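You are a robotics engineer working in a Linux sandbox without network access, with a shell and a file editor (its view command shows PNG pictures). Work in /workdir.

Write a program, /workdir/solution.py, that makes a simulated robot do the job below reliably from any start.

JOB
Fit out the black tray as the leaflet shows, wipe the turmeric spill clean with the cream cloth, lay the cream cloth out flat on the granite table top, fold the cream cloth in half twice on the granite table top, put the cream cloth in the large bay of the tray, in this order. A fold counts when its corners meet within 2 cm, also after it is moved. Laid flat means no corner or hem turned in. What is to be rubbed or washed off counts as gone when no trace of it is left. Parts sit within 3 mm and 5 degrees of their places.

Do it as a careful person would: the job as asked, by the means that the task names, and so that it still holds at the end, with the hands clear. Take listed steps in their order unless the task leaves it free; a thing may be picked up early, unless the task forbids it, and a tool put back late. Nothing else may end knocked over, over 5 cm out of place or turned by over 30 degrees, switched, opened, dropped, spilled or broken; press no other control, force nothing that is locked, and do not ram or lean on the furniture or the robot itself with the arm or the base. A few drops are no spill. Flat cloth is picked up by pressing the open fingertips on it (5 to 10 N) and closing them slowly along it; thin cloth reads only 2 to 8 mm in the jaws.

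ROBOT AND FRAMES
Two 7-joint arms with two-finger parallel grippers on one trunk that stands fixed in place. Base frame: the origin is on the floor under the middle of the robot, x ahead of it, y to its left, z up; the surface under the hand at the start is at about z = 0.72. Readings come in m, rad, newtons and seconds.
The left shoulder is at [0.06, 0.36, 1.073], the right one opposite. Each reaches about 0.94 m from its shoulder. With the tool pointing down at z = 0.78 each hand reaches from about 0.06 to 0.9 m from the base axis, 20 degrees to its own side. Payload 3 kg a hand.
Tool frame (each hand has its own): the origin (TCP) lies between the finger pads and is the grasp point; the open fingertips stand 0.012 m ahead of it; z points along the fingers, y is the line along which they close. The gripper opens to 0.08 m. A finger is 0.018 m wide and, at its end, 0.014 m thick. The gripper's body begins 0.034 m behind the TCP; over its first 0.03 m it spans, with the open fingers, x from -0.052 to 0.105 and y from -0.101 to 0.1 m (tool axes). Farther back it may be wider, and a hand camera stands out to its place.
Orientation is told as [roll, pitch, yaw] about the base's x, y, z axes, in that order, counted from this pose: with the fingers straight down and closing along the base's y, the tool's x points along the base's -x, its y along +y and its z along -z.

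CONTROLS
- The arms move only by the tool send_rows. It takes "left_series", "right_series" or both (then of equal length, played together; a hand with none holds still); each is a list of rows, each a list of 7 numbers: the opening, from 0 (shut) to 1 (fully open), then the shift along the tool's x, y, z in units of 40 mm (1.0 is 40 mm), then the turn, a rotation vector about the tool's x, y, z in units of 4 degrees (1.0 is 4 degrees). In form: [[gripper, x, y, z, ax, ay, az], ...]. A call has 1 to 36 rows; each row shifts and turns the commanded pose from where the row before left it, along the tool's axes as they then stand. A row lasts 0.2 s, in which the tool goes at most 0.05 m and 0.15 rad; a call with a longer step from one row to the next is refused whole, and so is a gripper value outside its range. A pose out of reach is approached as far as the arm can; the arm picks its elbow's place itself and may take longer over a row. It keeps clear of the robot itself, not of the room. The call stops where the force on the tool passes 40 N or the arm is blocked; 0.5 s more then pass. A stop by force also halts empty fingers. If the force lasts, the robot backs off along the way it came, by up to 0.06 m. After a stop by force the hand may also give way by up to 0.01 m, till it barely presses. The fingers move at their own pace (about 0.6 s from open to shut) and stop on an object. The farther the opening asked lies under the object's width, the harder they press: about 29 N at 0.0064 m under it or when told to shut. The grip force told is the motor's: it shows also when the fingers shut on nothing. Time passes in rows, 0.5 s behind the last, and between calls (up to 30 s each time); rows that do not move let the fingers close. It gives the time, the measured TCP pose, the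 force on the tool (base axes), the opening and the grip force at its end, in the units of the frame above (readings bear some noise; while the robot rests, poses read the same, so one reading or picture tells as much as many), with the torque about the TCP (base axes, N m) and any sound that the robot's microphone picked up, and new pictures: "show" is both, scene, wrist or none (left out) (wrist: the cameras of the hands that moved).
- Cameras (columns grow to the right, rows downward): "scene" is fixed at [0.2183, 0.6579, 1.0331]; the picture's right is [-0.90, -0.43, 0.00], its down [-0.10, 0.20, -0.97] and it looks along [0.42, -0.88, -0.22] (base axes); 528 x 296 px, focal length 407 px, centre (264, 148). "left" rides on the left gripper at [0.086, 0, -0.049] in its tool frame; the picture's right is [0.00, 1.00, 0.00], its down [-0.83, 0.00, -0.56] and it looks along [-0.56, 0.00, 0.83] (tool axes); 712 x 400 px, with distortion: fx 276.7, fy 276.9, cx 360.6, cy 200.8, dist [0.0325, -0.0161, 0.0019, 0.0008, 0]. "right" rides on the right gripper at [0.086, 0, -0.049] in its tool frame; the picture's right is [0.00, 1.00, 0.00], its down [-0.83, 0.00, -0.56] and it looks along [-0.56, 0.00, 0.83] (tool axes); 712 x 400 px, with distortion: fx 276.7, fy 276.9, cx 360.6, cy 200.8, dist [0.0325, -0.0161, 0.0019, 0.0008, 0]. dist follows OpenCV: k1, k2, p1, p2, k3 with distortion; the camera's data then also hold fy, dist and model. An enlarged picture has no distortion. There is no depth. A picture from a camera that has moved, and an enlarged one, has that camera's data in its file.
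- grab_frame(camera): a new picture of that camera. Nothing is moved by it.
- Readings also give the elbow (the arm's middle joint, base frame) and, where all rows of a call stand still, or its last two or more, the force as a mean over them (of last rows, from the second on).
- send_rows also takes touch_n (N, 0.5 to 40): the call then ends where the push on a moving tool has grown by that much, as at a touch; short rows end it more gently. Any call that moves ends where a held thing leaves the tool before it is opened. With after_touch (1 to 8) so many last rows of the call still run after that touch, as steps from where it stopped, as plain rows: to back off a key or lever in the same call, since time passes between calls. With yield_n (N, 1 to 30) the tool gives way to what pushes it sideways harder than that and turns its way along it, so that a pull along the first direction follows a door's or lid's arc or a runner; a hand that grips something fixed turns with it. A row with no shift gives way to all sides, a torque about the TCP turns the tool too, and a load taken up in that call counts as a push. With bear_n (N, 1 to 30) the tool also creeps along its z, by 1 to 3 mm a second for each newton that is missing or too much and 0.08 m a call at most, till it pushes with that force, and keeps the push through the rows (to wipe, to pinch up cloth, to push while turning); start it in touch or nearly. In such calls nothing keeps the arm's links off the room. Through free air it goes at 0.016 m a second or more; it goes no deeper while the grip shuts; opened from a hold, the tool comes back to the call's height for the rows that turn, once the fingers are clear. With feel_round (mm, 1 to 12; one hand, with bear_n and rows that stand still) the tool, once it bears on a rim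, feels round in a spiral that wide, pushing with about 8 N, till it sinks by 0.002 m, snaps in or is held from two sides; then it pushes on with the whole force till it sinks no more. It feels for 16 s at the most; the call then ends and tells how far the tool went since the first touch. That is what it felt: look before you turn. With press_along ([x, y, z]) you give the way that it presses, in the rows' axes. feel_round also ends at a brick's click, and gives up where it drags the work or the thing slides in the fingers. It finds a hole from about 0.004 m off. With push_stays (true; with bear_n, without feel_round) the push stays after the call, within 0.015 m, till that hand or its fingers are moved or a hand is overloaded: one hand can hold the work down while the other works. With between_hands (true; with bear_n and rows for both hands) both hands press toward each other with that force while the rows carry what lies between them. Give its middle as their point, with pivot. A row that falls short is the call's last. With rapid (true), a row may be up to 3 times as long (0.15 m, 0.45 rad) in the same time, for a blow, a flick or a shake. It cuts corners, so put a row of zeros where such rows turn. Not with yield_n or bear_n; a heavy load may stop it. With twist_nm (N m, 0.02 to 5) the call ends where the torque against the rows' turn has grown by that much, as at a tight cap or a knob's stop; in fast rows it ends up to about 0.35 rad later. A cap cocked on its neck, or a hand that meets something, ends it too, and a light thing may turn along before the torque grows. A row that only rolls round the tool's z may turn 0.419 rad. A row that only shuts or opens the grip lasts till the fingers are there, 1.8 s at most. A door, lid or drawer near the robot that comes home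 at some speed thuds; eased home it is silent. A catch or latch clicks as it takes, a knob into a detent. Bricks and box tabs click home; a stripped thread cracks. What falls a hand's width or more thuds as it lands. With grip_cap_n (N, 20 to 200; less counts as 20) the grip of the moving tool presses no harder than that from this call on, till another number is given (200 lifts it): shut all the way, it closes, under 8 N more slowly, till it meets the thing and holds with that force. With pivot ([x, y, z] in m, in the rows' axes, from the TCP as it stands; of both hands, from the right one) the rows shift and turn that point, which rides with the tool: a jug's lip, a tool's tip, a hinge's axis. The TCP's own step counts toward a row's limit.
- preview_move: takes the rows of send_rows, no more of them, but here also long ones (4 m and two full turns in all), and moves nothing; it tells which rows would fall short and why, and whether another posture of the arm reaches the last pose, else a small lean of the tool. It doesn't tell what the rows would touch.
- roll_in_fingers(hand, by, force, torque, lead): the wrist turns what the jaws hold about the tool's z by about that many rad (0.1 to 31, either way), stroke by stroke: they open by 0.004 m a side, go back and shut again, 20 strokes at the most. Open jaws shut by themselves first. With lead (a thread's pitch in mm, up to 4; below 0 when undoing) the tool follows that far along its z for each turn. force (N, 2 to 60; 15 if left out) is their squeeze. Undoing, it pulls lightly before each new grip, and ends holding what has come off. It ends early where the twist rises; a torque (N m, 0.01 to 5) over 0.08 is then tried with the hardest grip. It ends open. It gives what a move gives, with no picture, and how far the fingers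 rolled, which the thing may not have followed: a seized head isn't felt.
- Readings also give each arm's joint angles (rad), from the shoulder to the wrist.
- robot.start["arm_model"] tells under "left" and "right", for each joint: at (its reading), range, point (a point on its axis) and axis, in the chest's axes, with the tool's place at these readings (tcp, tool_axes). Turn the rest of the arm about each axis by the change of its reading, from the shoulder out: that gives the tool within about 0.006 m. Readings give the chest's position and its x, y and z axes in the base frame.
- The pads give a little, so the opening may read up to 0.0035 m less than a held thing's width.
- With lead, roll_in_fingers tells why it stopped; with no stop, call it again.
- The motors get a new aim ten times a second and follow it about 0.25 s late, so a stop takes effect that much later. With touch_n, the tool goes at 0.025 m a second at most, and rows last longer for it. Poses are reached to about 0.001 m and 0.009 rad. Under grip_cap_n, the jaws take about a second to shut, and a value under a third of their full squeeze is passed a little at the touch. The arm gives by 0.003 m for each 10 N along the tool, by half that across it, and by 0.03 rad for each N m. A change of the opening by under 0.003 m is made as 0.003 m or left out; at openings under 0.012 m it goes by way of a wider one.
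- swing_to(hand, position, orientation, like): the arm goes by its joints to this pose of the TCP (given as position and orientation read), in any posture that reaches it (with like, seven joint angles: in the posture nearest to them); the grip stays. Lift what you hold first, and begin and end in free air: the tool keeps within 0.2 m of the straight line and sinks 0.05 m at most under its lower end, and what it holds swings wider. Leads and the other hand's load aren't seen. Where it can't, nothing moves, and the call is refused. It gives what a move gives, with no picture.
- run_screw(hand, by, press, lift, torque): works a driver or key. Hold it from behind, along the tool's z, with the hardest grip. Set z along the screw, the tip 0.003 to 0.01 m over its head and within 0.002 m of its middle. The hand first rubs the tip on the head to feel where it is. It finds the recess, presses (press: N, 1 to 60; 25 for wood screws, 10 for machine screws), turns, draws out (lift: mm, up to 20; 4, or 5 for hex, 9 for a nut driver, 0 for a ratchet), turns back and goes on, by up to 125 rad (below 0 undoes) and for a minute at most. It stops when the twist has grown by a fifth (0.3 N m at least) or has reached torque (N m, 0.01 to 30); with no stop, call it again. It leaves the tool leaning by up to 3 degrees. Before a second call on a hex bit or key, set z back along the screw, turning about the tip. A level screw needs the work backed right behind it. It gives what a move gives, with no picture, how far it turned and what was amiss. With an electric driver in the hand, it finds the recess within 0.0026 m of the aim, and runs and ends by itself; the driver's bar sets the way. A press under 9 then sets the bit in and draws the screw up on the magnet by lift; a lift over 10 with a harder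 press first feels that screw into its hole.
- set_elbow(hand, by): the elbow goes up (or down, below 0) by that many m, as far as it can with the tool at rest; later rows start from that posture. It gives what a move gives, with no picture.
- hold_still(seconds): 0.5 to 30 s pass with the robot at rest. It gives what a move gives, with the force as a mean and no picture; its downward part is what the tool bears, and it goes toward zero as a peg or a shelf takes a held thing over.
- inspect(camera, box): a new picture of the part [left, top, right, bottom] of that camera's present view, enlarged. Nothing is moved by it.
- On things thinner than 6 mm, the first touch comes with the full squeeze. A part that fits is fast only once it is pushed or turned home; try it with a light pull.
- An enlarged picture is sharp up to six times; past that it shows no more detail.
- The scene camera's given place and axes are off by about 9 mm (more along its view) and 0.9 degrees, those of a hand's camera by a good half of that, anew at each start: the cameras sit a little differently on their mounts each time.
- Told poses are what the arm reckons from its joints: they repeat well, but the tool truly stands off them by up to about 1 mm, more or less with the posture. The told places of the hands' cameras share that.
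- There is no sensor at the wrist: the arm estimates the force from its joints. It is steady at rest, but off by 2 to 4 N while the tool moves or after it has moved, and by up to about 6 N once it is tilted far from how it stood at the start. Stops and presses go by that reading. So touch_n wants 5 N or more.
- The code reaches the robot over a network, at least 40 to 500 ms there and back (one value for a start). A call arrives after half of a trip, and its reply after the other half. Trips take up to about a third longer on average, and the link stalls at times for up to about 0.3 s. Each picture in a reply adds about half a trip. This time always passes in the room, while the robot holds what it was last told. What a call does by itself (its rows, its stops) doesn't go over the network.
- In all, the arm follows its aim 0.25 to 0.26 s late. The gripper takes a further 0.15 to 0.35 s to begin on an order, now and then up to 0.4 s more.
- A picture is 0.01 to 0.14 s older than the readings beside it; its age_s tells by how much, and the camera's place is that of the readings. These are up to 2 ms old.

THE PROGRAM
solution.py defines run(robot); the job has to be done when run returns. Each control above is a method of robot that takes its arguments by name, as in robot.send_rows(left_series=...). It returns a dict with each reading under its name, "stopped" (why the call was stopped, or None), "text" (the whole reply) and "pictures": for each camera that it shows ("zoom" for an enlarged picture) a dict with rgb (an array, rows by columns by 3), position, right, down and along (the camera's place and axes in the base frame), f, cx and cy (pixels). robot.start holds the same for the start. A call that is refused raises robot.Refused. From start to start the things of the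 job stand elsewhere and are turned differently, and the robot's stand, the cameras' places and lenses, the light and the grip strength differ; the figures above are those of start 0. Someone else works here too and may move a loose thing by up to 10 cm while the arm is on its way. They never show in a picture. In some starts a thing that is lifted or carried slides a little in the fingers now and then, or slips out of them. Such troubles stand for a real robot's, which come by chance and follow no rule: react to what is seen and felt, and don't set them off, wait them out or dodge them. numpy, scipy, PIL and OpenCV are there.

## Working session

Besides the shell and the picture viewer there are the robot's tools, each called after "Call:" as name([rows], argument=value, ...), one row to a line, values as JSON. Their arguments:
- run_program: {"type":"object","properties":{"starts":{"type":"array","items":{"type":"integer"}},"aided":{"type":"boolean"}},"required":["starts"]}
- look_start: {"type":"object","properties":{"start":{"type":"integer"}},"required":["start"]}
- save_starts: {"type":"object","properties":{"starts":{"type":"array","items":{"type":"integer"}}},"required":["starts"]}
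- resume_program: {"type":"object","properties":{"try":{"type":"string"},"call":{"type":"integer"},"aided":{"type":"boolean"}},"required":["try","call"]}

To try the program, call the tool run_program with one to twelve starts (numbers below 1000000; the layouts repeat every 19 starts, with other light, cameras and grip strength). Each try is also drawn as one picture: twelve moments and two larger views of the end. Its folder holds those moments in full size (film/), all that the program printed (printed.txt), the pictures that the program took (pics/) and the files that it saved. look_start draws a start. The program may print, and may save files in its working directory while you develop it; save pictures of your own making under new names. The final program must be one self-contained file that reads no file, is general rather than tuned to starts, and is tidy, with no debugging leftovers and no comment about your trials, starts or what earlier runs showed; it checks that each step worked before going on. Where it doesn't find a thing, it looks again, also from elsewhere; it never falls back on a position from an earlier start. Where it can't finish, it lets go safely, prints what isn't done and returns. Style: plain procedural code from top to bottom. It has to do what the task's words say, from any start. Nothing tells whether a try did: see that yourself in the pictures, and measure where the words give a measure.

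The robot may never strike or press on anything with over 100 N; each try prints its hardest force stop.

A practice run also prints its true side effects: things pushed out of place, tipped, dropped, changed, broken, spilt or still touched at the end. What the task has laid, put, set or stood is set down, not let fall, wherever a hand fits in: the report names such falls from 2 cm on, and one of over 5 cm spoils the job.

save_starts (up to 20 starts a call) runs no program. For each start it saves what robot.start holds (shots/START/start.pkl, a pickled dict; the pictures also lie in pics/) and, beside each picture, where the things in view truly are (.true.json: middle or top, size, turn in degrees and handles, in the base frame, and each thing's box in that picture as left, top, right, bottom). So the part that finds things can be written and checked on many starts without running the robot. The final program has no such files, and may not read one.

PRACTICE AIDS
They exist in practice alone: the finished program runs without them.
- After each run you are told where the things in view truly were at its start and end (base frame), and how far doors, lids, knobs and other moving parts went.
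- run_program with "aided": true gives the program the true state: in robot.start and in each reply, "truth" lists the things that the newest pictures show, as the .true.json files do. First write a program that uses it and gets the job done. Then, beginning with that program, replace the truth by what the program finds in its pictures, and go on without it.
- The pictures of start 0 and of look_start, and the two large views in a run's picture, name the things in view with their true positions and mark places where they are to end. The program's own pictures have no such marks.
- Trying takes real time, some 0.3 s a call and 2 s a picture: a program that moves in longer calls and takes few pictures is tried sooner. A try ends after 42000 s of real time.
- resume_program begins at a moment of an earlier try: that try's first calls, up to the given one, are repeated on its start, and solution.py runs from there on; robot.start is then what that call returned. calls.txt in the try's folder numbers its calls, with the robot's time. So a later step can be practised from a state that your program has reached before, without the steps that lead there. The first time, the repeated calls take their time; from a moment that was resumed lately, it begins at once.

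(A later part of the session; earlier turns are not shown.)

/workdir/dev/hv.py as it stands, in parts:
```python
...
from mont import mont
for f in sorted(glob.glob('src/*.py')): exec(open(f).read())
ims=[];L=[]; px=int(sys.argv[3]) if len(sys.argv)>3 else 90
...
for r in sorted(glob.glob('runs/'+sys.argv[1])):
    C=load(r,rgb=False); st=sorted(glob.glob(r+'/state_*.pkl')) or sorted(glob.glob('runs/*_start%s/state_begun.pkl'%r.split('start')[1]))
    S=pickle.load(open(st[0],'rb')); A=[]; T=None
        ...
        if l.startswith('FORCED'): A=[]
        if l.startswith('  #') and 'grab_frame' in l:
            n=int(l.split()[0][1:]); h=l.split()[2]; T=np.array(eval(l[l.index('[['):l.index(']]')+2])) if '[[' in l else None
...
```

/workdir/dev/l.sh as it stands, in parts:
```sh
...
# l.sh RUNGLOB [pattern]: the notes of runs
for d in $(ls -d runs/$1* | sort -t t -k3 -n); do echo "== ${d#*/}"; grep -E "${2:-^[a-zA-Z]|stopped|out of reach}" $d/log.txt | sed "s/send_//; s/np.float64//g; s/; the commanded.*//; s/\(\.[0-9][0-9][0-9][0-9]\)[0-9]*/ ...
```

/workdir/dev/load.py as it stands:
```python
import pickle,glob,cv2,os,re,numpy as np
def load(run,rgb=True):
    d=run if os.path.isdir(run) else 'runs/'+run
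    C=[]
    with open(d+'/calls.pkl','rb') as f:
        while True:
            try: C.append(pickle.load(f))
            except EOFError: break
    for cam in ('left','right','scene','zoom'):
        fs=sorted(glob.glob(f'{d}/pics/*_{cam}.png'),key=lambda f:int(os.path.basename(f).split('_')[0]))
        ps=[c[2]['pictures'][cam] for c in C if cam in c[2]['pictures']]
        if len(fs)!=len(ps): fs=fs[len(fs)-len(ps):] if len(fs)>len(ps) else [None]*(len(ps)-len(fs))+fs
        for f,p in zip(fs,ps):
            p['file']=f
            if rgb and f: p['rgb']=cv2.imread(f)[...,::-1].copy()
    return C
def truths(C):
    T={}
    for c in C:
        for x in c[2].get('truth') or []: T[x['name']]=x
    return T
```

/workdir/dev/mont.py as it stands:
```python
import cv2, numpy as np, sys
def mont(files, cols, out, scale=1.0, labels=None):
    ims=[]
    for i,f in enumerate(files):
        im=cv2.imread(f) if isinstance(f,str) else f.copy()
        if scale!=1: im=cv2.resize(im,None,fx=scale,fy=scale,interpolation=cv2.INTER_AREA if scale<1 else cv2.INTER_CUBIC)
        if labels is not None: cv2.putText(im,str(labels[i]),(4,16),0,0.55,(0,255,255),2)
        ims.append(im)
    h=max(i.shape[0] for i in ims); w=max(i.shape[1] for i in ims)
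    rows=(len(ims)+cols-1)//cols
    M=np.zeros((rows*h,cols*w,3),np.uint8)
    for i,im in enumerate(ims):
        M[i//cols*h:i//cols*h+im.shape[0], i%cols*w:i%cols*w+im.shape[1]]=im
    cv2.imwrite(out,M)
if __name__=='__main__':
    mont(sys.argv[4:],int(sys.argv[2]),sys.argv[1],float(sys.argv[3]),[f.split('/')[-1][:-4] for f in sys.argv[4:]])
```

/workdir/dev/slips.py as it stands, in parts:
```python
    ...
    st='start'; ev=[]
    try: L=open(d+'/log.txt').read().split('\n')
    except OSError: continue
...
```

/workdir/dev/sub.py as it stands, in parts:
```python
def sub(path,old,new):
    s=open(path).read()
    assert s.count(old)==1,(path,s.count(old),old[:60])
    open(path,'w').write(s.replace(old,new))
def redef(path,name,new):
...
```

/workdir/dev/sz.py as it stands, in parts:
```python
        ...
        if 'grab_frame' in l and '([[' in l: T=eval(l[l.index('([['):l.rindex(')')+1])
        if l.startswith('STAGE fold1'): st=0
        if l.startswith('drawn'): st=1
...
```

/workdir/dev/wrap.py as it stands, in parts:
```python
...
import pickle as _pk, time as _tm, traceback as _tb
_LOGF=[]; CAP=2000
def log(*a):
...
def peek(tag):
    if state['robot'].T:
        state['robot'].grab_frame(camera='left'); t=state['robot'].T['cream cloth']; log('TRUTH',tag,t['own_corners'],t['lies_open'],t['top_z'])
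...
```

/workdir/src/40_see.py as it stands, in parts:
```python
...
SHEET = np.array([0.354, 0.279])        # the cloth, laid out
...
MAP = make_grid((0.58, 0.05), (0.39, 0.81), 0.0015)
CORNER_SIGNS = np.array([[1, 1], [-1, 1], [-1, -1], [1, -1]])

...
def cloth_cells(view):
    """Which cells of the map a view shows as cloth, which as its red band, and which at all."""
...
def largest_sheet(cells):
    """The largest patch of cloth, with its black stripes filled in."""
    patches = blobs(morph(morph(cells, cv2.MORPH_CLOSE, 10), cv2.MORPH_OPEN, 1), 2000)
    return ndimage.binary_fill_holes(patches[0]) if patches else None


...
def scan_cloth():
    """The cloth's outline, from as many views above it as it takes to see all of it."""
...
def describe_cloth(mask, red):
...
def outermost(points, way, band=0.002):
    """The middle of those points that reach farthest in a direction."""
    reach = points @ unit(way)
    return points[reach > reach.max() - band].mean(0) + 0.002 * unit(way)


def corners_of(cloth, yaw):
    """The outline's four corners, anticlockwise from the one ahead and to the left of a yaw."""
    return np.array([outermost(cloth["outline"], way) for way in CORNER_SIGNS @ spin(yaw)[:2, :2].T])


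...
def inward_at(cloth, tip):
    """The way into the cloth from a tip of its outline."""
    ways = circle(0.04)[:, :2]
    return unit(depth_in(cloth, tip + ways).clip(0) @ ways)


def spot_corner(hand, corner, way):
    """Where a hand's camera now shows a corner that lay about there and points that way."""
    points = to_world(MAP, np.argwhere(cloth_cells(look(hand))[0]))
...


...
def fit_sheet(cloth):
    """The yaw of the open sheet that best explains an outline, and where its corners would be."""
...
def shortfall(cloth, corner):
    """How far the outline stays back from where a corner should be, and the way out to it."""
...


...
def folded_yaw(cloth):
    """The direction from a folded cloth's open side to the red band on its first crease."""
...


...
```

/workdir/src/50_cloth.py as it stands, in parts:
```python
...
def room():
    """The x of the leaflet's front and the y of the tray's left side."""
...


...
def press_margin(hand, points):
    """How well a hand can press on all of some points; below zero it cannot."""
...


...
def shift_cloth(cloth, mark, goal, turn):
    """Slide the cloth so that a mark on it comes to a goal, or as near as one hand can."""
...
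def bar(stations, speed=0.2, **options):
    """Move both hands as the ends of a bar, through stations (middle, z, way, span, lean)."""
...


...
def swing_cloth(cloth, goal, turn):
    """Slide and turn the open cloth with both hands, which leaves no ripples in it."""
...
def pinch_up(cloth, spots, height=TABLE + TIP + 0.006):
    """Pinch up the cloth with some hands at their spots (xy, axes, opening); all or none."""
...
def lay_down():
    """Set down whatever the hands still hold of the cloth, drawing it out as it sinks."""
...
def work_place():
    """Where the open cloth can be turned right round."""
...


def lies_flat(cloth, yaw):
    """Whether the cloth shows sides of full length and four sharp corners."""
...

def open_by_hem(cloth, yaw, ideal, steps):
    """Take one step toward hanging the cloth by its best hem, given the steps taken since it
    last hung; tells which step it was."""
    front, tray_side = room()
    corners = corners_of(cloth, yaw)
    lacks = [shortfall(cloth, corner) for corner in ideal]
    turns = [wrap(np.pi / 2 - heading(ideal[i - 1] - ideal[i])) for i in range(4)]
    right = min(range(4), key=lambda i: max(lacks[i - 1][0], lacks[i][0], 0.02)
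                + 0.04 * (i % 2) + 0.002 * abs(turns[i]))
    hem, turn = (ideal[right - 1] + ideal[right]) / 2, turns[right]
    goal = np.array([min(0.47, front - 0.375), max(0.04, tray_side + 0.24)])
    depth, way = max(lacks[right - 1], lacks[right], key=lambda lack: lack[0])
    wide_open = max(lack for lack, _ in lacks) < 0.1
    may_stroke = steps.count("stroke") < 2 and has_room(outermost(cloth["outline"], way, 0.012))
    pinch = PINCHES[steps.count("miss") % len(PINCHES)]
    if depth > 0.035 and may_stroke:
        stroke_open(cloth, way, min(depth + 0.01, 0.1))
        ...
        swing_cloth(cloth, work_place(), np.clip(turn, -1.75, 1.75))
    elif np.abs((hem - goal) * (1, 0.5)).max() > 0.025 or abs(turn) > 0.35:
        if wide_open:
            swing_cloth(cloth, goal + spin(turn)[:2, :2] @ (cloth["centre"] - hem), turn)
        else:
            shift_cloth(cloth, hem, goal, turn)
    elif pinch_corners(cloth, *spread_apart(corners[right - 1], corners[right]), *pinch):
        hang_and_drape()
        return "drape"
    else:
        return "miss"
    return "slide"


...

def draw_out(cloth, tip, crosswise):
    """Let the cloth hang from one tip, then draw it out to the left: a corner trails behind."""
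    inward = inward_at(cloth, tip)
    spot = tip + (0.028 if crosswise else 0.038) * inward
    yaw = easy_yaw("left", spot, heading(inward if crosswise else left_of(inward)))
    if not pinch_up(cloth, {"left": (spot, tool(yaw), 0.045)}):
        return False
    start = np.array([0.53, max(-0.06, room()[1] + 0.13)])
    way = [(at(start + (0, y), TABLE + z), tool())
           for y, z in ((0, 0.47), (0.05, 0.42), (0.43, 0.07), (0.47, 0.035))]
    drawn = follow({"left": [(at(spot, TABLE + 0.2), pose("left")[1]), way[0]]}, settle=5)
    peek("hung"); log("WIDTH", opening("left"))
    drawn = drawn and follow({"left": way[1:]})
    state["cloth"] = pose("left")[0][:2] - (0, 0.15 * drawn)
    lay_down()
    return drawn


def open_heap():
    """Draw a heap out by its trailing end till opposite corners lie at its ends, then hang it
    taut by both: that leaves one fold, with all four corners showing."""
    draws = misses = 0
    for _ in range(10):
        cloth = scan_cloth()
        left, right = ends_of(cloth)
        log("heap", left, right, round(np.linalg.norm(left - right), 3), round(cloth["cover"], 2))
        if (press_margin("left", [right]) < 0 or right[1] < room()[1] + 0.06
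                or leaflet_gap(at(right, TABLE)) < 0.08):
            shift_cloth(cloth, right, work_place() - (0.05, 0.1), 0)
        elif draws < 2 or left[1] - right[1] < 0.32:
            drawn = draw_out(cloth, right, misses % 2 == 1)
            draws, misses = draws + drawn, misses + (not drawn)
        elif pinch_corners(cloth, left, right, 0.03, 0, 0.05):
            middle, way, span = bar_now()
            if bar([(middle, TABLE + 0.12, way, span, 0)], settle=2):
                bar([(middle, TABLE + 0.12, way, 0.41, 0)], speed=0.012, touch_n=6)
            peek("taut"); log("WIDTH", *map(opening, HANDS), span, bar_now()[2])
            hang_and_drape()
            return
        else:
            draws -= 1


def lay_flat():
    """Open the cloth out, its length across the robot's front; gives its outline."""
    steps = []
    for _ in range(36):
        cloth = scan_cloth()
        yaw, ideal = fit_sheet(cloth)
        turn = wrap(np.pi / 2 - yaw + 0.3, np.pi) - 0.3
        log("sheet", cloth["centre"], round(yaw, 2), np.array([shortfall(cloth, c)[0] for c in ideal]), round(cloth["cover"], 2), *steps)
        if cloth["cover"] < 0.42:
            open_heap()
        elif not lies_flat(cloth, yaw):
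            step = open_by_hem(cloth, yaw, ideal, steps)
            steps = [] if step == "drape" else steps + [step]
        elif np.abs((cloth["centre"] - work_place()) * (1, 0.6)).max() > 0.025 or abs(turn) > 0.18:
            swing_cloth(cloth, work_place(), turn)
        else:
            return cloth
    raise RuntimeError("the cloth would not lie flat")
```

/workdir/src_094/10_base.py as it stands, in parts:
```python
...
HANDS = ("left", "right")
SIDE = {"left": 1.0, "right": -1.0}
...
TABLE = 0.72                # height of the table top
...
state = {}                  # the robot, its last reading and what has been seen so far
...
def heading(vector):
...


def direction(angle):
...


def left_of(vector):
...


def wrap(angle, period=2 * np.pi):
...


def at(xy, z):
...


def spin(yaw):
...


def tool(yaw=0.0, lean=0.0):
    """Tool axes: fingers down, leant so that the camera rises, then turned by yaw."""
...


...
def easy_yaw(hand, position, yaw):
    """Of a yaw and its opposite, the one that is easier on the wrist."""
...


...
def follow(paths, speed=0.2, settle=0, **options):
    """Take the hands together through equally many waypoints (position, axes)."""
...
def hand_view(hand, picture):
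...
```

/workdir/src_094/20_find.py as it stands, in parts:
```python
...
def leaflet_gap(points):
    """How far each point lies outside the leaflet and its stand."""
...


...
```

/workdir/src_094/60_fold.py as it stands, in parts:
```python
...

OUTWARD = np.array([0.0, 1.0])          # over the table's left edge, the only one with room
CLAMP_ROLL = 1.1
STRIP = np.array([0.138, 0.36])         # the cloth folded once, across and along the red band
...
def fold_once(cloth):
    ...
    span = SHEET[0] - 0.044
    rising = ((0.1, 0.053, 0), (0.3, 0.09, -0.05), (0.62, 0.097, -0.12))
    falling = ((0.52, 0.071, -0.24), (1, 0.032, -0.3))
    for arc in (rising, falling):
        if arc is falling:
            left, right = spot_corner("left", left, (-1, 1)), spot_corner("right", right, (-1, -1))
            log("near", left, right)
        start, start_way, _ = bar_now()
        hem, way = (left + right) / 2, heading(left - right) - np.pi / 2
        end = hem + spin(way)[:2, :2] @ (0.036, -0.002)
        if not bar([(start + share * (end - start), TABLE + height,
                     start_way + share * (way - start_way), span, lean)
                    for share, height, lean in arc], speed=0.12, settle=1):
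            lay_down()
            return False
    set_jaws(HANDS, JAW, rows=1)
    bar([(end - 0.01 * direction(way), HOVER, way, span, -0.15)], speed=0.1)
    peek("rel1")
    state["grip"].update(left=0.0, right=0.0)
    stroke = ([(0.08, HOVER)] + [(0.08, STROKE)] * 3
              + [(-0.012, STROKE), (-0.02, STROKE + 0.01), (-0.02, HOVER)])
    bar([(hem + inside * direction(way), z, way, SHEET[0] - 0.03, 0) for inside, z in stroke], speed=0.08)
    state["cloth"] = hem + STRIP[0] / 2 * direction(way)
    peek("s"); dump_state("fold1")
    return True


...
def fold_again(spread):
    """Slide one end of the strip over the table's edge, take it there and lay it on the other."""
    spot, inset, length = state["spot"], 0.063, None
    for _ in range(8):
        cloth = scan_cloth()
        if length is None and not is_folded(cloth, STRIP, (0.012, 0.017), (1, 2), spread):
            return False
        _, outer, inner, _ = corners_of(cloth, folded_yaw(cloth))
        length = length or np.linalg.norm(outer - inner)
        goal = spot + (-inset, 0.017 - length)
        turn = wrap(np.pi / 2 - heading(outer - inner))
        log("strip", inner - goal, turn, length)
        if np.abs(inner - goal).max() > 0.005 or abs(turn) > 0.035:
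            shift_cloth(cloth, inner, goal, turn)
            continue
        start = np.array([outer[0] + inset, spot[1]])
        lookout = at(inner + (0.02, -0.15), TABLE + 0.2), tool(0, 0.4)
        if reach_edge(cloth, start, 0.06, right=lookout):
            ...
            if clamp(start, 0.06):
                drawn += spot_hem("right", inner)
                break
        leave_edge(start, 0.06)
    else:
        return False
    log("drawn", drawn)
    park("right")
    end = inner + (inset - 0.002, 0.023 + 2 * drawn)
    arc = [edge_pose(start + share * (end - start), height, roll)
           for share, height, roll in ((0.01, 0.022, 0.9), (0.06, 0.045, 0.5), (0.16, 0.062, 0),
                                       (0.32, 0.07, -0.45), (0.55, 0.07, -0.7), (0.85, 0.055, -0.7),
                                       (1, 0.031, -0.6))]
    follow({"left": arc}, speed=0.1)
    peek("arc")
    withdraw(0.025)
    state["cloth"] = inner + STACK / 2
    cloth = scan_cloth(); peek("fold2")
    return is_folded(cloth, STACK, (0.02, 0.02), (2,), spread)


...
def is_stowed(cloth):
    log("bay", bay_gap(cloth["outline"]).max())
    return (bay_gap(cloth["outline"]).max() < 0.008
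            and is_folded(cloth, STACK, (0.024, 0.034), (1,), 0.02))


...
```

```bash
cd /workdir; cat > dev/st.py <<'EOF'
# st.py RUNGLOB... : the last strip scan before the second fold, against the outcome
import sys,glob,pickle; sys.path.insert(0,'dev')
from load import *
for f in sorted(glob.glob('src/*.py')): exec(open(f).read())
def log(*a): pass
def cs(l): return np.array(eval(l[l.index('[['):l.index(']]')+2]))
out=[]
for g in sys.argv[1:]:
  for r in sorted(glob.glob('runs/'+g+'*')):
    C=load(r,rgb=False); S=pickle.load(open(r+'/state_begun.pkl','rb')); state.update(S); first=None
    for l in open(r+'/log.txt'):
        if l.startswith('  #') and 'grab_frame' in l and '[[' in l: n=int(l.split()[0][1:]); h=l.split()[2]; T=cs(l)
        if l.startswith('STAGE fold1'): first='next'
        if l.startswith('size') and first=='next': first=(n,h,T)
        if l.startswith('strip'): last=(n,h,T)
        if l.startswith('drawn'): dr=float(l.split()[1])
        if l.startswith('TRUTH fold2'):
            F=cs(l); res=[]
            for n,h,T in (first,last):
                p=C[n][2]['pictures'][h]; p['rgb']=cv2.imread(p['file'])[...,::-1].copy(); state['reading']=C[n-1][2]
                found,red,seen=cloth_cells(hand_view(h,p)); cloth=describe_cloth(largest_sheet(found),red)
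                res.append((cloth,T))
            out.append((r,res,F,dr)); break
pickle.dump([(r,[({k:v for k,v in c.items() if k!='depth'},T) for c,T in res],F,dr) for r,res,F,dr in out],open('dev/strips.pkl','wb'))
EOF
python3 dev/st.py 093 094; cat > /tmp/a.py <<'EOF'
import sys,glob,pickle
for f in sorted(glob.glob('src/*.py')): exec(open(f).read())
np.set_printoptions(precision=1,suppress=True,linewidth=200); R=[]
for r,res,F,dr in pickle.load(open('dev/strips.pkl','rb')):
    cloth,T=res[1]; fl,outer,inner,fr=corners_of(cloth,folded_yaw(cloth)); O=cloth['outline']
    Lp=T[:,1]>T[:,1].mean(); mL,mR=T[Lp].mean(0),T[~Lp].mean(0)
    def crease(y): s=O[(abs(O[:,1]-y)<0.02)&(O[:,0]>cloth['centre'][0])]; return s[:,0].mean()
    cl,cr=crease(outer[1]-0.04),crease(inner[1]+0.04)
    d=F[Lp].mean(0)-F[~Lp].mean(0); off=0.0025 if '093' in r else -0.002
    row=1000*np.array([mL[0]-outer[0],mR[0]-inner[0],cl-mL[0],cr-mR[0],cl-outer[0],cr-inner[0],d[0]-off,d[1],mL[1]-outer[1],mR[1]-inner[1],outer[1]-inner[1]-0.36,dr,F[~Lp].mean(0)[0]-mR[0],F[~Lp].mean(0)[1]-mR[1]])
    R.append(row); print(r[-3:],row)
R=np.array(R); print(R.mean(0)); print(R.std(0))
for nm,x in (('truth',R[:,0]-R[:,1]),('width',R[:,4]-R[:,5]),('wl',R[:,4])):
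    k=np.polyfit(x,R[:,6],1); print(nm,k,np.std(R[:,6]-np.polyval(k,x)))
EOF
python3 /tmp/a.py
```

```text
468 [  0.6  -0.2 139.1 139.4 139.7 139.2   9.    0.5  -2.1   0.8  -3.1   3.5  -0.5   3.5]
469 [  2.6   5.3 138.1 136.2 140.7 141.5   0.   -6.    3.4   0.3 -10.6   3.   -2.    4.5]
470 [ 11.1  -0.4 134.2 140.7 145.3 140.3  13.5  -6.5  -1.6   6.3  -4.1   2.   -2.5   0.5]
471 [ -1.1  -1.7 138.1 138.9 137.  137.2  -0.5  -1.5  -3.4   3.6  -3.    2.5  -0.5   2. ]
472 [  1.6  -1.2 138.8 138.  140.4 136.8   6.5 -11.    4.9   5.8  -6.1   4.   -2.5   4. ]
473 [ -0.3   6.1 139.5 134.7 139.2 140.8  -0.5  -1.5   1.1   0.1  -9.    3.5  -2.    2.5]
474 [  0.1  -1.2 140.1 139.5 140.2 138.3   8.5  -9.    2.2   2.3  -9.4   1.5  -2.5   2. ]
475 [  4.8  -1.1 139.7 138.9 144.5 137.9   9.5  -4.5   0.7   2.9  -2.3   3.5  -3.    4.5]
476 [ -0.2  -0.4 138.6 138.  138.4 137.6   5.    0.   -3.1  -0.9  -3.8   2.   -2.5   3. ]
477 [  6.6   0.3 136.4 138.7 143.  139.   13.5 -10.    1.6   0.3  -5.8   3.   -3.    3.5]
478 [  2.6  -0.7 139.  138.  141.6 137.3   9.5  -3.   -1.1   1.9  -2.    2.   -3.    2. ]
479 [  0.8   2.3 140.4 138.  141.2 140.3   3.5  -9.5   4.7   1.1 -13.6   3.5  -1.    3.5]
480 [  0.3  -1.4 140.2 138.9 140.5 137.5   3.   -1.5  -1.7   2.1  -1.2   2.   -1.5   2.5]
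481 [  0.8  -0.7 137.6 139.  138.4 138.3   7.5  -6.    3.2   1.3 -11.4   1.   -1.5   3. ]
482 [  1.3   3.6 135.  137.  136.3 140.6  -1.5  -5.5   6.3   0.6 -16.1   2.   -1.5   3. ]
483 [  5.6  -0.2 136.7 139.8 142.3 139.6   7.5  -9.    3.4   3.8  -7.6   2.   -1.    2. ]
484 [  1.    4.3 136.  137.  137.  141.3  -3.5  -8.    2.    0.3  -9.7   1.5  -2.    4.5]
485 [  0.5   6.8 136.5 133.3 137.  140.   -3.   -2.5   4.6   0.2 -11.    5.   -4.    5. ]
486 [ -2.7  -1.7 139.8 139.4 137.1 137.7   3.    3.   -4.6   2.3  -0.1   3.   -2.    2. ]
487 [ -2.4  -0.2 139.1 138.5 136.7 138.3  -0.5   1.5  -5.1   0.8  -0.1   1.5  -1.5   2.5]
488 [  0.4  -1.1 140.3 139.5 140.7 138.4   4.5  -1.5   0.6   0.2  -6.9   4.   -1.    5. ]
489 [  2.    4.8 138.4 135.  140.4 139.8   2.5   0.5   0.3   0.8  -6.    4.5  -2.5   5. ]
490 [  2.4  -0.2 140.4 139.4 142.8 139.2   6.   -0.5  -2.9   1.8  -0.8   4.5  -1.    5. ]
491 [  8.8  -1.3 136.1 136.5 144.9 135.2  15.5  -2.5   0.3   1.9  -3.4   3.5  -4.    1.5]
[  2.    0.8 138.3 138.  140.2 138.8   4.9  -3.9   0.6   1.7  -6.1   2.9  -2.    3.2]
[3.2 2.7 1.8 1.8 2.6 1.5 5.2 4.  3.1 1.7 4.4 1.1 1.  1.3]
truth [1.1 3.7] 2.3574242800793788
width [1.4 3. ] 2.5490010709497084
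wl [   1.6 -221.5] 3.0516779628651722
```

```bash
cd /workdir; cat > /tmp/a.py <<'EOF'
import sys,glob,pickle
for f in sorted(glob.glob('src/*.py')): exec(open(f).read())
np.set_printoptions(precision=2,suppress=True,linewidth=200); R=[]
for r,res,F,dr in pickle.load(open('dev/strips.pkl','rb')):
    cloth,T=res[1]; fl,outer,inner,fr=corners_of(cloth,folded_yaw(cloth)); O=cloth['outline']
    c0=corners_of(res[0][0],folded_yaw(res[0][0])); L0=np.linalg.norm(c0[1]-c0[2])
    Lp=T[:,1]>T[:,1].mean()
    def crease(y): s=O[(abs(O[:,1]-y)<0.02)&(O[:,0]>cloth['centre'][0])]; return s[:,0].mean()
    def end(x,sg): s=O[(abs(O[:,0]-x)<0.01)&(sg*(O[:,1]-cloth['centre'][1])>0)]; return s[:,1].mean()
    cl,cr=crease(outer[1]-0.04),crease(inner[1]+0.04)
    d=F[Lp].mean(0)-F[~Lp].mean(0); off=0.0025 if '093' in r else -0.002
    R.append(dict(dx=d[0]-off,dy=d[1],wd=cl-outer[0]-cr+inner[0],wd2=fl[0]-outer[0]-fr[0]+inner[0],L0=L0-0.354,L1=outer[1]-inner[1]-0.354,dr=dr,
      eL2=end(outer[0]+0.025,1)-outer[1],eL6=end(outer[0]+0.063,1)-outer[1],eR2=end(inner[0]+0.025,-1)-inner[1],eR6=end(inner[0]+0.063,-1)-inner[1],
      skL=fl[1]-outer[1],skR=fr[1]-inner[1],tilt=outer[0]-inner[0],pos=inner[1]+L0-0.017-pickle.load(open(r+'/state_fold1.pkl','rb'))['spot'][1]))
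K=list(R[0]); M={k:1000*np.array([r[k] for r in R]) for k in K}
print({k:(round(M[k].mean(),1),round(M[k].std(),1)) for k in K})
for y in ('dx','dy'):
  for n in (1,2,3):
    o=[]
    for ks in itertools.combinations(K[2:],n):
        A=np.c_[np.ones(len(R)),np.array([M[k] for k in ks]).T]; H=A@np.linalg.pinv(A); e=(M[y]-H@M[y])/(1-np.diag(H))
        o.append((round(float(np.sqrt(np.mean(e**2))),2),ks,np.linalg.lstsq(A,M[y],rcond=None)[0]))
    for x in sorted(o,key=lambda x:x[0])[:3]: print(y,*x)
EOF
python3 /tmp/a.py | sed 's/np.float64//g'
```

```text
{'dx': ((4.9), (5.2)), 'dy': ((-3.9), (4.0)), 'wd': ((1.4), (3.3)), 'wd2': ((2.8), (4.7)), 'L0': ((0.9), (3.3)), 'L1': ((-0.1), (4.4)), 'dr': ((2.9), (1.1)), 'eL2': ((-1.2), (2.2)), 'eL6': ((-4.0), (2.7)), 'eR2': ((1.0), (1.2)), 'eR6': ((0.0), (2.4)), 'skL': ((1.6), (3.5)), 'skR': ((-8.4), (4.2)), 'tilt': ((-1.6), (2.2)), 'pos': ((-1.9), (1.4))}
dx 2.74 ('wd',) [3.02 1.39]
dx 2.77 ('wd2',) [2.23 0.97]
dx 4.86 ('eL2',) [ 3.5  -1.18]
dx 2.3 ('wd', 'pos') [4.99 1.49 1.12]
dx 2.47 ('wd', 'wd2') [2.46 0.75 0.52]
dx 2.59 ('wd2', 'L0') [ 2.32  1.06 -0.36]
dx 2.22 ('wd', 'wd2', 'pos') [4.3  1.13 0.27 0.9 ]
dx 2.32 ('wd', 'eR6', 'pos') [ 4.9   1.43 -0.19  1.02]
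dx 2.35 ('wd', 'skR', 'pos') [ 3.77  1.49 -0.14  1.1 ]
dy 3.53 ('L1',) [-3.85  0.51]
dy 3.6 ('L0',) [-4.51  0.64]
dy 4.0 ('skL',) [-3.24 -0.43]
dy 3.17 ('wd', 'L1') [-2.94 -0.64  0.75]
dy 3.25 ('wd2', 'L1') [-2.68 -0.41  0.76]
dy 3.3 ('L1', 'eL2') [-2.71  0.85  0.9 ]
dy 3.03 ('wd', 'L1', 'eL2') [-2.17 -0.57  0.98  0.68]
dy 3.06 ('wd', 'L1', 'dr') [-5.56 -0.7   0.76  0.95]
dy 3.12 ('wd2', 'L1', 'eL2') [-2.   -0.34  0.98  0.68]
```

```bash
cd /workdir; python3 dev/hv.py '093_start471' 'range(8,29)' 62 11; cp view/a.png view/b.png; python3 dev/hv.py '091_start463' 'range(7,32)' 62 11; python3 -c "
import cv2,numpy as np
a,b=cv2.imread('view/a.png'),cv2.imread('view/b.png'); cv2.imwrite('view/a.png',np.vstack([b,a]))"; for r in 093_start471 091_start463; do grep -E '^(sheet|WIDTH|STAGE fold1)' runs/$r/log.txt | sed -n '/fold1/,$p' | awk '/^sheet/{printf "|%s ", ($NF ~ /^[a-z]+$/ ? $NF : "D")} /^WIDTH/{printf "%.1f,%.1f ", $2*1000,$3*1000}'; echo; done
```

```text
|D |D 0.0,2.8 0.0,2.8 |D 0.0,4.5 0.0,4.5 |D 0.0,4.5 0.0,4.5 |D 0.0,5.3 0.0,5.3 |D 0.0,3.4 0.0,3.4 |D 0.0,7.0 0.0,7.0 |D 0.0,8.1 0.0,8.1 |D 0.0,8.1 0.0,8.1 |D 0.0,8.4 0.0,8.4 |D 0.0,8.1 0.0,8.1 |D 0.0,8.4 0.0,8.4 |D |D 0.0,7.8 0.0,7.8 |D 0.0,8.4 0.0,8.4 |D 7.8,2.5 2.0,2.5 |D |D |D 2.5,2.2 2.5,2.2 |D |D 2.5,2.5 2.5,2.5 3.1,0.0 2.8,0.0 4.8,0.0 4.2,0.0 2.8,0.0 
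|D |D |D 2.3,2.3 2.3,2.3 |D |D |D |D |D |D |D |D |D 2.3,2.3 2.3,2.3 |D |D |D |D |D |D 2.3,5.9 2.3,2.0 |D |D 2.3,2.3 2.3,2.3 2.7,0.0 2.7,0.0 4.3,0.0 4.3,0.0 2.7,0.0 
```

View /workdir/view/a.png

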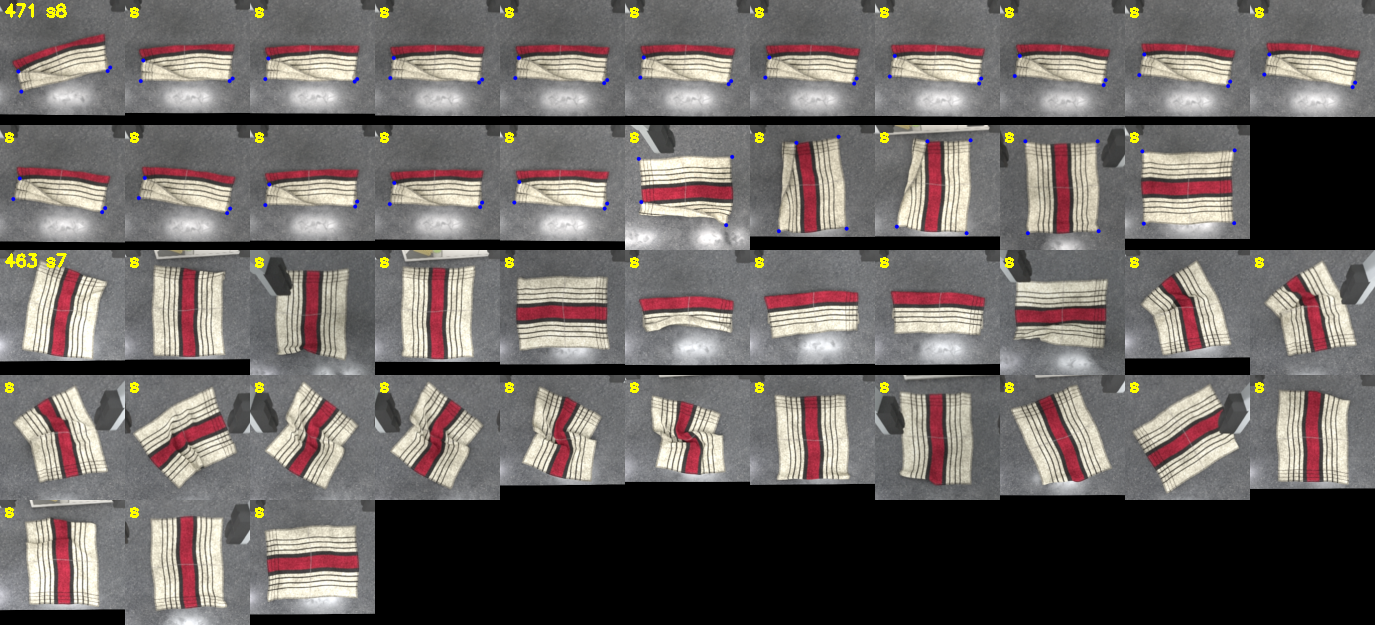

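```bash
cd /workdir; python3 dev/hv.py '094_start48[359]' '[-12,-9,-6,-4,-2,-1]' 110 6; for r in 483 485 489; do grep -E '^(flat)' runs/094_start$r/log.txt | tail -7 | cut -c1-50 | tr -d ' .' | sed 's/\[\[.*//' | tr '\n' ' '; echo;  grep -E '^(sheet)' runs/094_start$r/log.txt | tail -7 | sed 's/np.float64//g; s/^[^]]*\] [0-9.]* //' | tr -d '(),' | tr '\n' ' '; echo; done; python3 - <<'EOF'
import json,glob
v={}
for f in glob.glob('/workdir/shots/*/pics/*left.true.json')+glob.glob('/workdir/shots/*/pics/*scene.true.json'):
    t=json.load(open(f)); t=t if isinstance(t,list) else t.get('things',[])
    for x in t:
        if 'cloth' in x.get('name',''): v[int(f.split('/')[3])%19]=x['lies_open']
print(sorted(v.values()))
EOF
```

```text
flat[-2-17-31-9][212512] flat[3-8-25-11][23-217] flat[-4-10-13-8][02212] flat[-22-12-2-11][117-02] flat[-3-7-18-8][-14312] flat[4-8-26-11][-12316] flat[-1-27-19-7][-161912] 
[-0.003 0.011 0.017 0.024] [-0.003 0.009 0.01 0.027] slide [-0.002 0.014 0.013 0.019] [0.011 0.029 -0.007 0.012] slide [-0.002 0.016 0.012 0.017] [-0.001 0.01 0.012 0.026] slide [-0.003 0.012 0.016 0.021] 
flat[-41-131-90-41]False flat[-42-132-90-38]False flat[-32-123-90-46][12223][ flat[-25-124-79-48][62011][ flat[-22-61-63][3572] flat[2-62-36-9][32-84] flat[-68-6-2-68][-0352] 
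[0.027 0.017 0.121 0.118] slide slide slide slide slide slide slide slide slide slide [0.027 0.017 0.121 0.118] slide slide slide slide slide slide slide slide slide slide slide [0.022 0.018 0.113 0.118] slide slide slide slide slide slide slide slide slide slide slide slide [0.018 0.015 0.112 0.106] slide slide slide slide slide slide slide slide slide slide slide slide miss [0.001 0.021 0.011 0.06] [0.013 0.077 0.024 0.012] slide [0.035 0.028 0.006 0.08] slide slide 
flat[-48-26-6-4][-472-4] flat[-0-9-27-11][13-111] flat[-2-6-29-13][-01012] flat[-49-12-7-18][-91226] flat[-27-13-4-7][21013] flat[-25-14-5-8][31003] flat[-68-11-6-7][21022] 
[0.0 0.047 0.018 0.006] slide [0.012 0.012 0.009 0.016] [0.015 0.012 0.007 0.021] slide [0.034 0.018 0.014 0.018] [0.006 0.02 0.014 0.007] slide [0.006 0.019 0.016 0.007] slide slide [0.039 0.023 0.011 0.027] slide slide slide 
[0.56, 0.56, 0.56, 0.56, 0.56, 0.57, 0.57, 0.57, 0.57, 0.57, 0.57, 0.57, 0.57, 0.57, 0.57, 0.57, 0.57, 0.57, 0.57]
```

View /workdir/view/a.png

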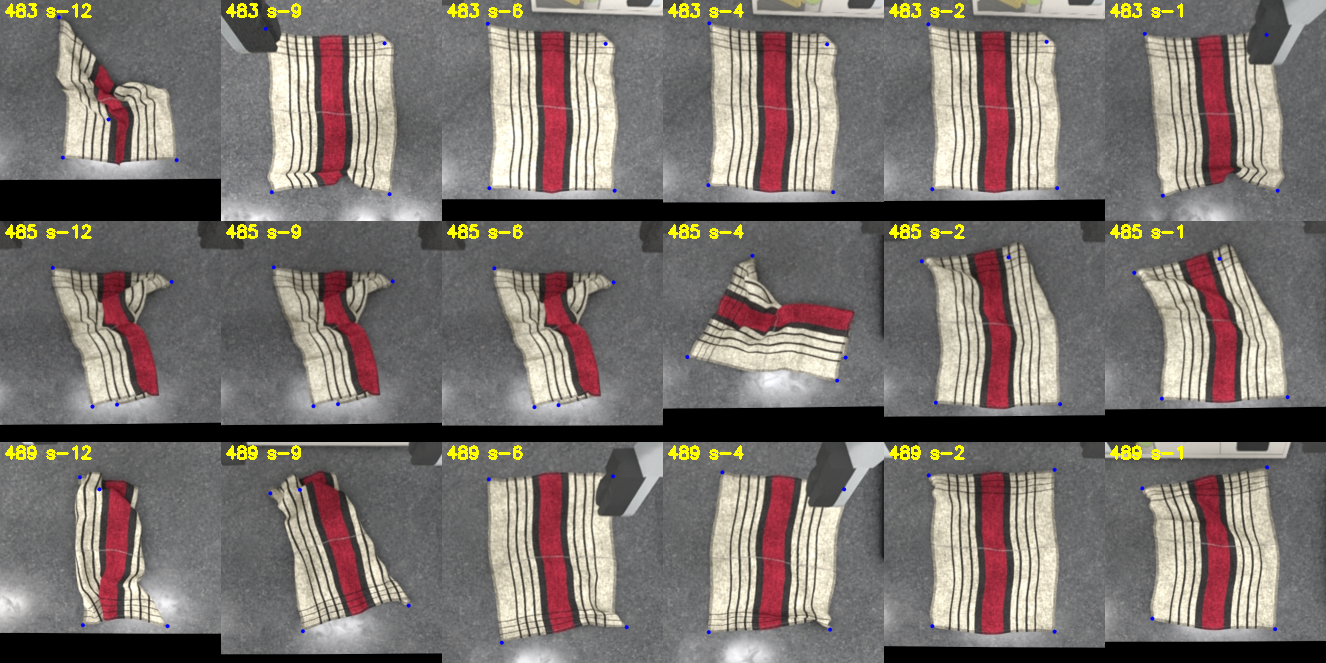

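```bash
cd /workdir; cat > /tmp/e.py <<'EOF'
import sys; sys.path.insert(0,'dev')
from sub import *
redef('src/40_see.py','ends_of','''
def loose_end(cloth):
    """The outline's right end, leaving out the red band, which no corner is near."""
    outline = cloth["outline"]
    plain = np.linalg.norm(outline[:, None] - cloth["red"][::5], axis=2).min(1, initial=0.02)
    return outermost(outline[plain == plain.max()], -OUTWARD, 0.012)
''')
sub('src/60_fold.py','''OUTWARD = np.array([0.0, 1.0])          # over the table's left edge, the only one with room
''','')
sub('src/40_see.py','''CORNER_SIGNS = np''','''OUTWARD = np.array([0.0, 1.0])          # over the table's left edge, the only one with room
CORNER_SIGNS = np''')
redef('src/50_cloth.py','open_heap','')
redef('src/50_cloth.py','draw_out','''
def draw_out(cloth, crosswise):
    """Take one step toward letting a heap hang from its right end and drawing it out to the
    left; tells which step it was."""
    tip, tray_side = loose_end(cloth), room()[1]
    if (press_margin("left", [tip]) < 0 or tip[1] < tray_side + 0.06
            or leaflet_gap(at(tip, TABLE)) < 0.08):
        shift_cloth(cloth, tip, work_place() - (0.05, 0.1), 0)
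        return "slide"
    inward = inward_at(cloth, tip)
    spot = tip + (0.028 if crosswise else 0.038) * inward
    yaw = easy_yaw("left", spot, heading(inward if crosswise else left_of(inward)))
    if not pinch_up(cloth, {"left": (spot, tool(yaw), 0.045)}):
        return "miss"
    start = np.array([0.53, max(-0.06, tray_side + 0.13)])
    top, *down = [(at(start + y * OUTWARD, TABLE + z), tool())
                  for y, z in ((0, 0.47), (0.05, 0.42), (0.43, 0.07), (0.47, 0.035))]
    if follow({"left": [(at(spot, TABLE + 0.2), tool(yaw)), top]}, settle=5):
        peek("hung")
        follow({"left": down})
    lay_down()
    state["cloth"] = start + 0.28 * OUTWARD
    return "hang"
''')
sub('src/50_cloth.py','''def open_by_hem(cloth, yaw, ideal, steps):
    """Take one step toward hanging the cloth by its best hem, given the steps taken since it
    last hung; tells which step it was."""''','''def open_by_hem(cloth, yaw, ideal, steps, long_hem):
    """Take one step toward hanging the cloth by its best hem, given the steps taken since it
    last hung and whether a long hem is preferred; tells which step it was."""''')
sub('src/50_cloth.py','0.04 * (i % 2) +','0.04 * (i % 2 != long_hem) +')
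sub('src/50_cloth.py','return "drape"','return "hang"')
redef('src/50_cloth.py','lay_flat','''
def lay_flat():
    """Open the cloth out, its length across the robot's front; gives its outline."""
    steps, hangs = [], 0
    for _ in range(70):
        cloth = scan_cloth()
        yaw, ideal = fit_sheet(cloth)
        turn = wrap(np.pi / 2 - yaw + 0.3, np.pi) - 0.3
        log("sheet", cloth["centre"], round(yaw, 2), np.array([shortfall(cloth, c)[0] for c in ideal]), round(cloth["cover"], 2), hangs, *steps)
        if lies_flat(cloth, yaw):
            if np.abs((cloth["centre"] - work_place()) * (1, 0.6)).max() < 0.025 and abs(turn) < 0.18:
                return cloth
            swing_cloth(cloth, work_place(), turn)
        elif cloth["cover"] < 0.4 or len(steps) > 9:
            steps.append(draw_out(cloth, steps.count("miss") % 2))
        else:
            steps.append(open_by_hem(cloth, yaw, ideal, steps, long_hem=hangs % 5 > 2))
        if "hang" in steps:
            steps, hangs = [], hangs + 1
    raise RuntimeError("the cloth would not lie flat")
''')
F='src/60_fold.py'
sub(F,'''        hem, way = (left + right) / 2, heading(left - right) - np.pi / 2
        end = hem + spin(way)[:2, :2] @ (0.036, -0.002)
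        if not bar([(start + share * (end - start), TABLE + height,
                     start_way + share * (way - start_way), span, lean)
''','''        hem, way = (left + right) / 2, heading(left - right) - np.pi / 2
        # The left corner springs farther out of the jaws than the right one.
        end, end_way = hem + spin(way)[:2, :2] @ (0.038, -0.002), way - 0.013
        if not bar([(start + share * (end - start), TABLE + height,
                     start_way + share * (end_way - start_way), span, lean)
''')
sub(F,'''    peek("rel1")
''','''    peek("rel1")
    state["cloth"] = hem + STRIP[0] / 2 * direction(way)
    for hand, corner in zip(HANDS, (left, right)):
        beyond = (corner - spot_corner(hand, corner, (-1, SIDE[hand]))) @ direction(way)
        log("beyond", hand, round(1000 * beyond))
        if beyond > 0.018:              # later the upper layer would hide that
            return False
''')
sub(F,'''    state["cloth"] = hem + STRIP[0] / 2 * direction(way)
    peek("s")''','''    peek("s")''')
sub(F,'''        _, outer, inner, _ = corners_of(cloth, folded_yaw(cloth))
        length = length or np.linalg.norm(outer - inner)
''','''        outer_crease, outer, inner, inner_crease = corners_of(cloth, folded_yaw(cloth))
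        length = length or (np.linalg.norm(outer - inner) + SHEET[0]) / 2
''')
sub(F,'''    end = inner + (inset - 0.002, 0.023 + 2 * drawn)
''','''    # With the ends of the first crease on each other, the two pairs of corners share their middle.
    end = np.array([start[0] + inner_crease[0] - outer_crease[0], inner[1] + 0.027 + 2 * drawn])
''')
sub(F,'(0.02, 0.02), (2,), spread)','(0.02, 0.02), (2,), 0.021)')
sub(F,'(0.024, 0.034), (1,), 0.02))','(0.024, 0.034), (1,), 0.021))')
EOF
python3 /tmp/e.py; cat > dev/cv.py <<'EOF'


# the first finished stack is rejected, to exercise folding anew
_fold_again = fold_again
def fold_again(spread):
    ok = _fold_again(spread)
    if ok and not state.get("forced"):
        state["forced"] = True; log("FORCED"); return False
    return ok
EOF
sed -i 's/CAP=2000/CAP=2400/' dev/wrap.py; dev/build.sh dev/cv.py; python3 dev/undef.py
```

```text
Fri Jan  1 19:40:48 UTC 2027
unused {'begin'}
```

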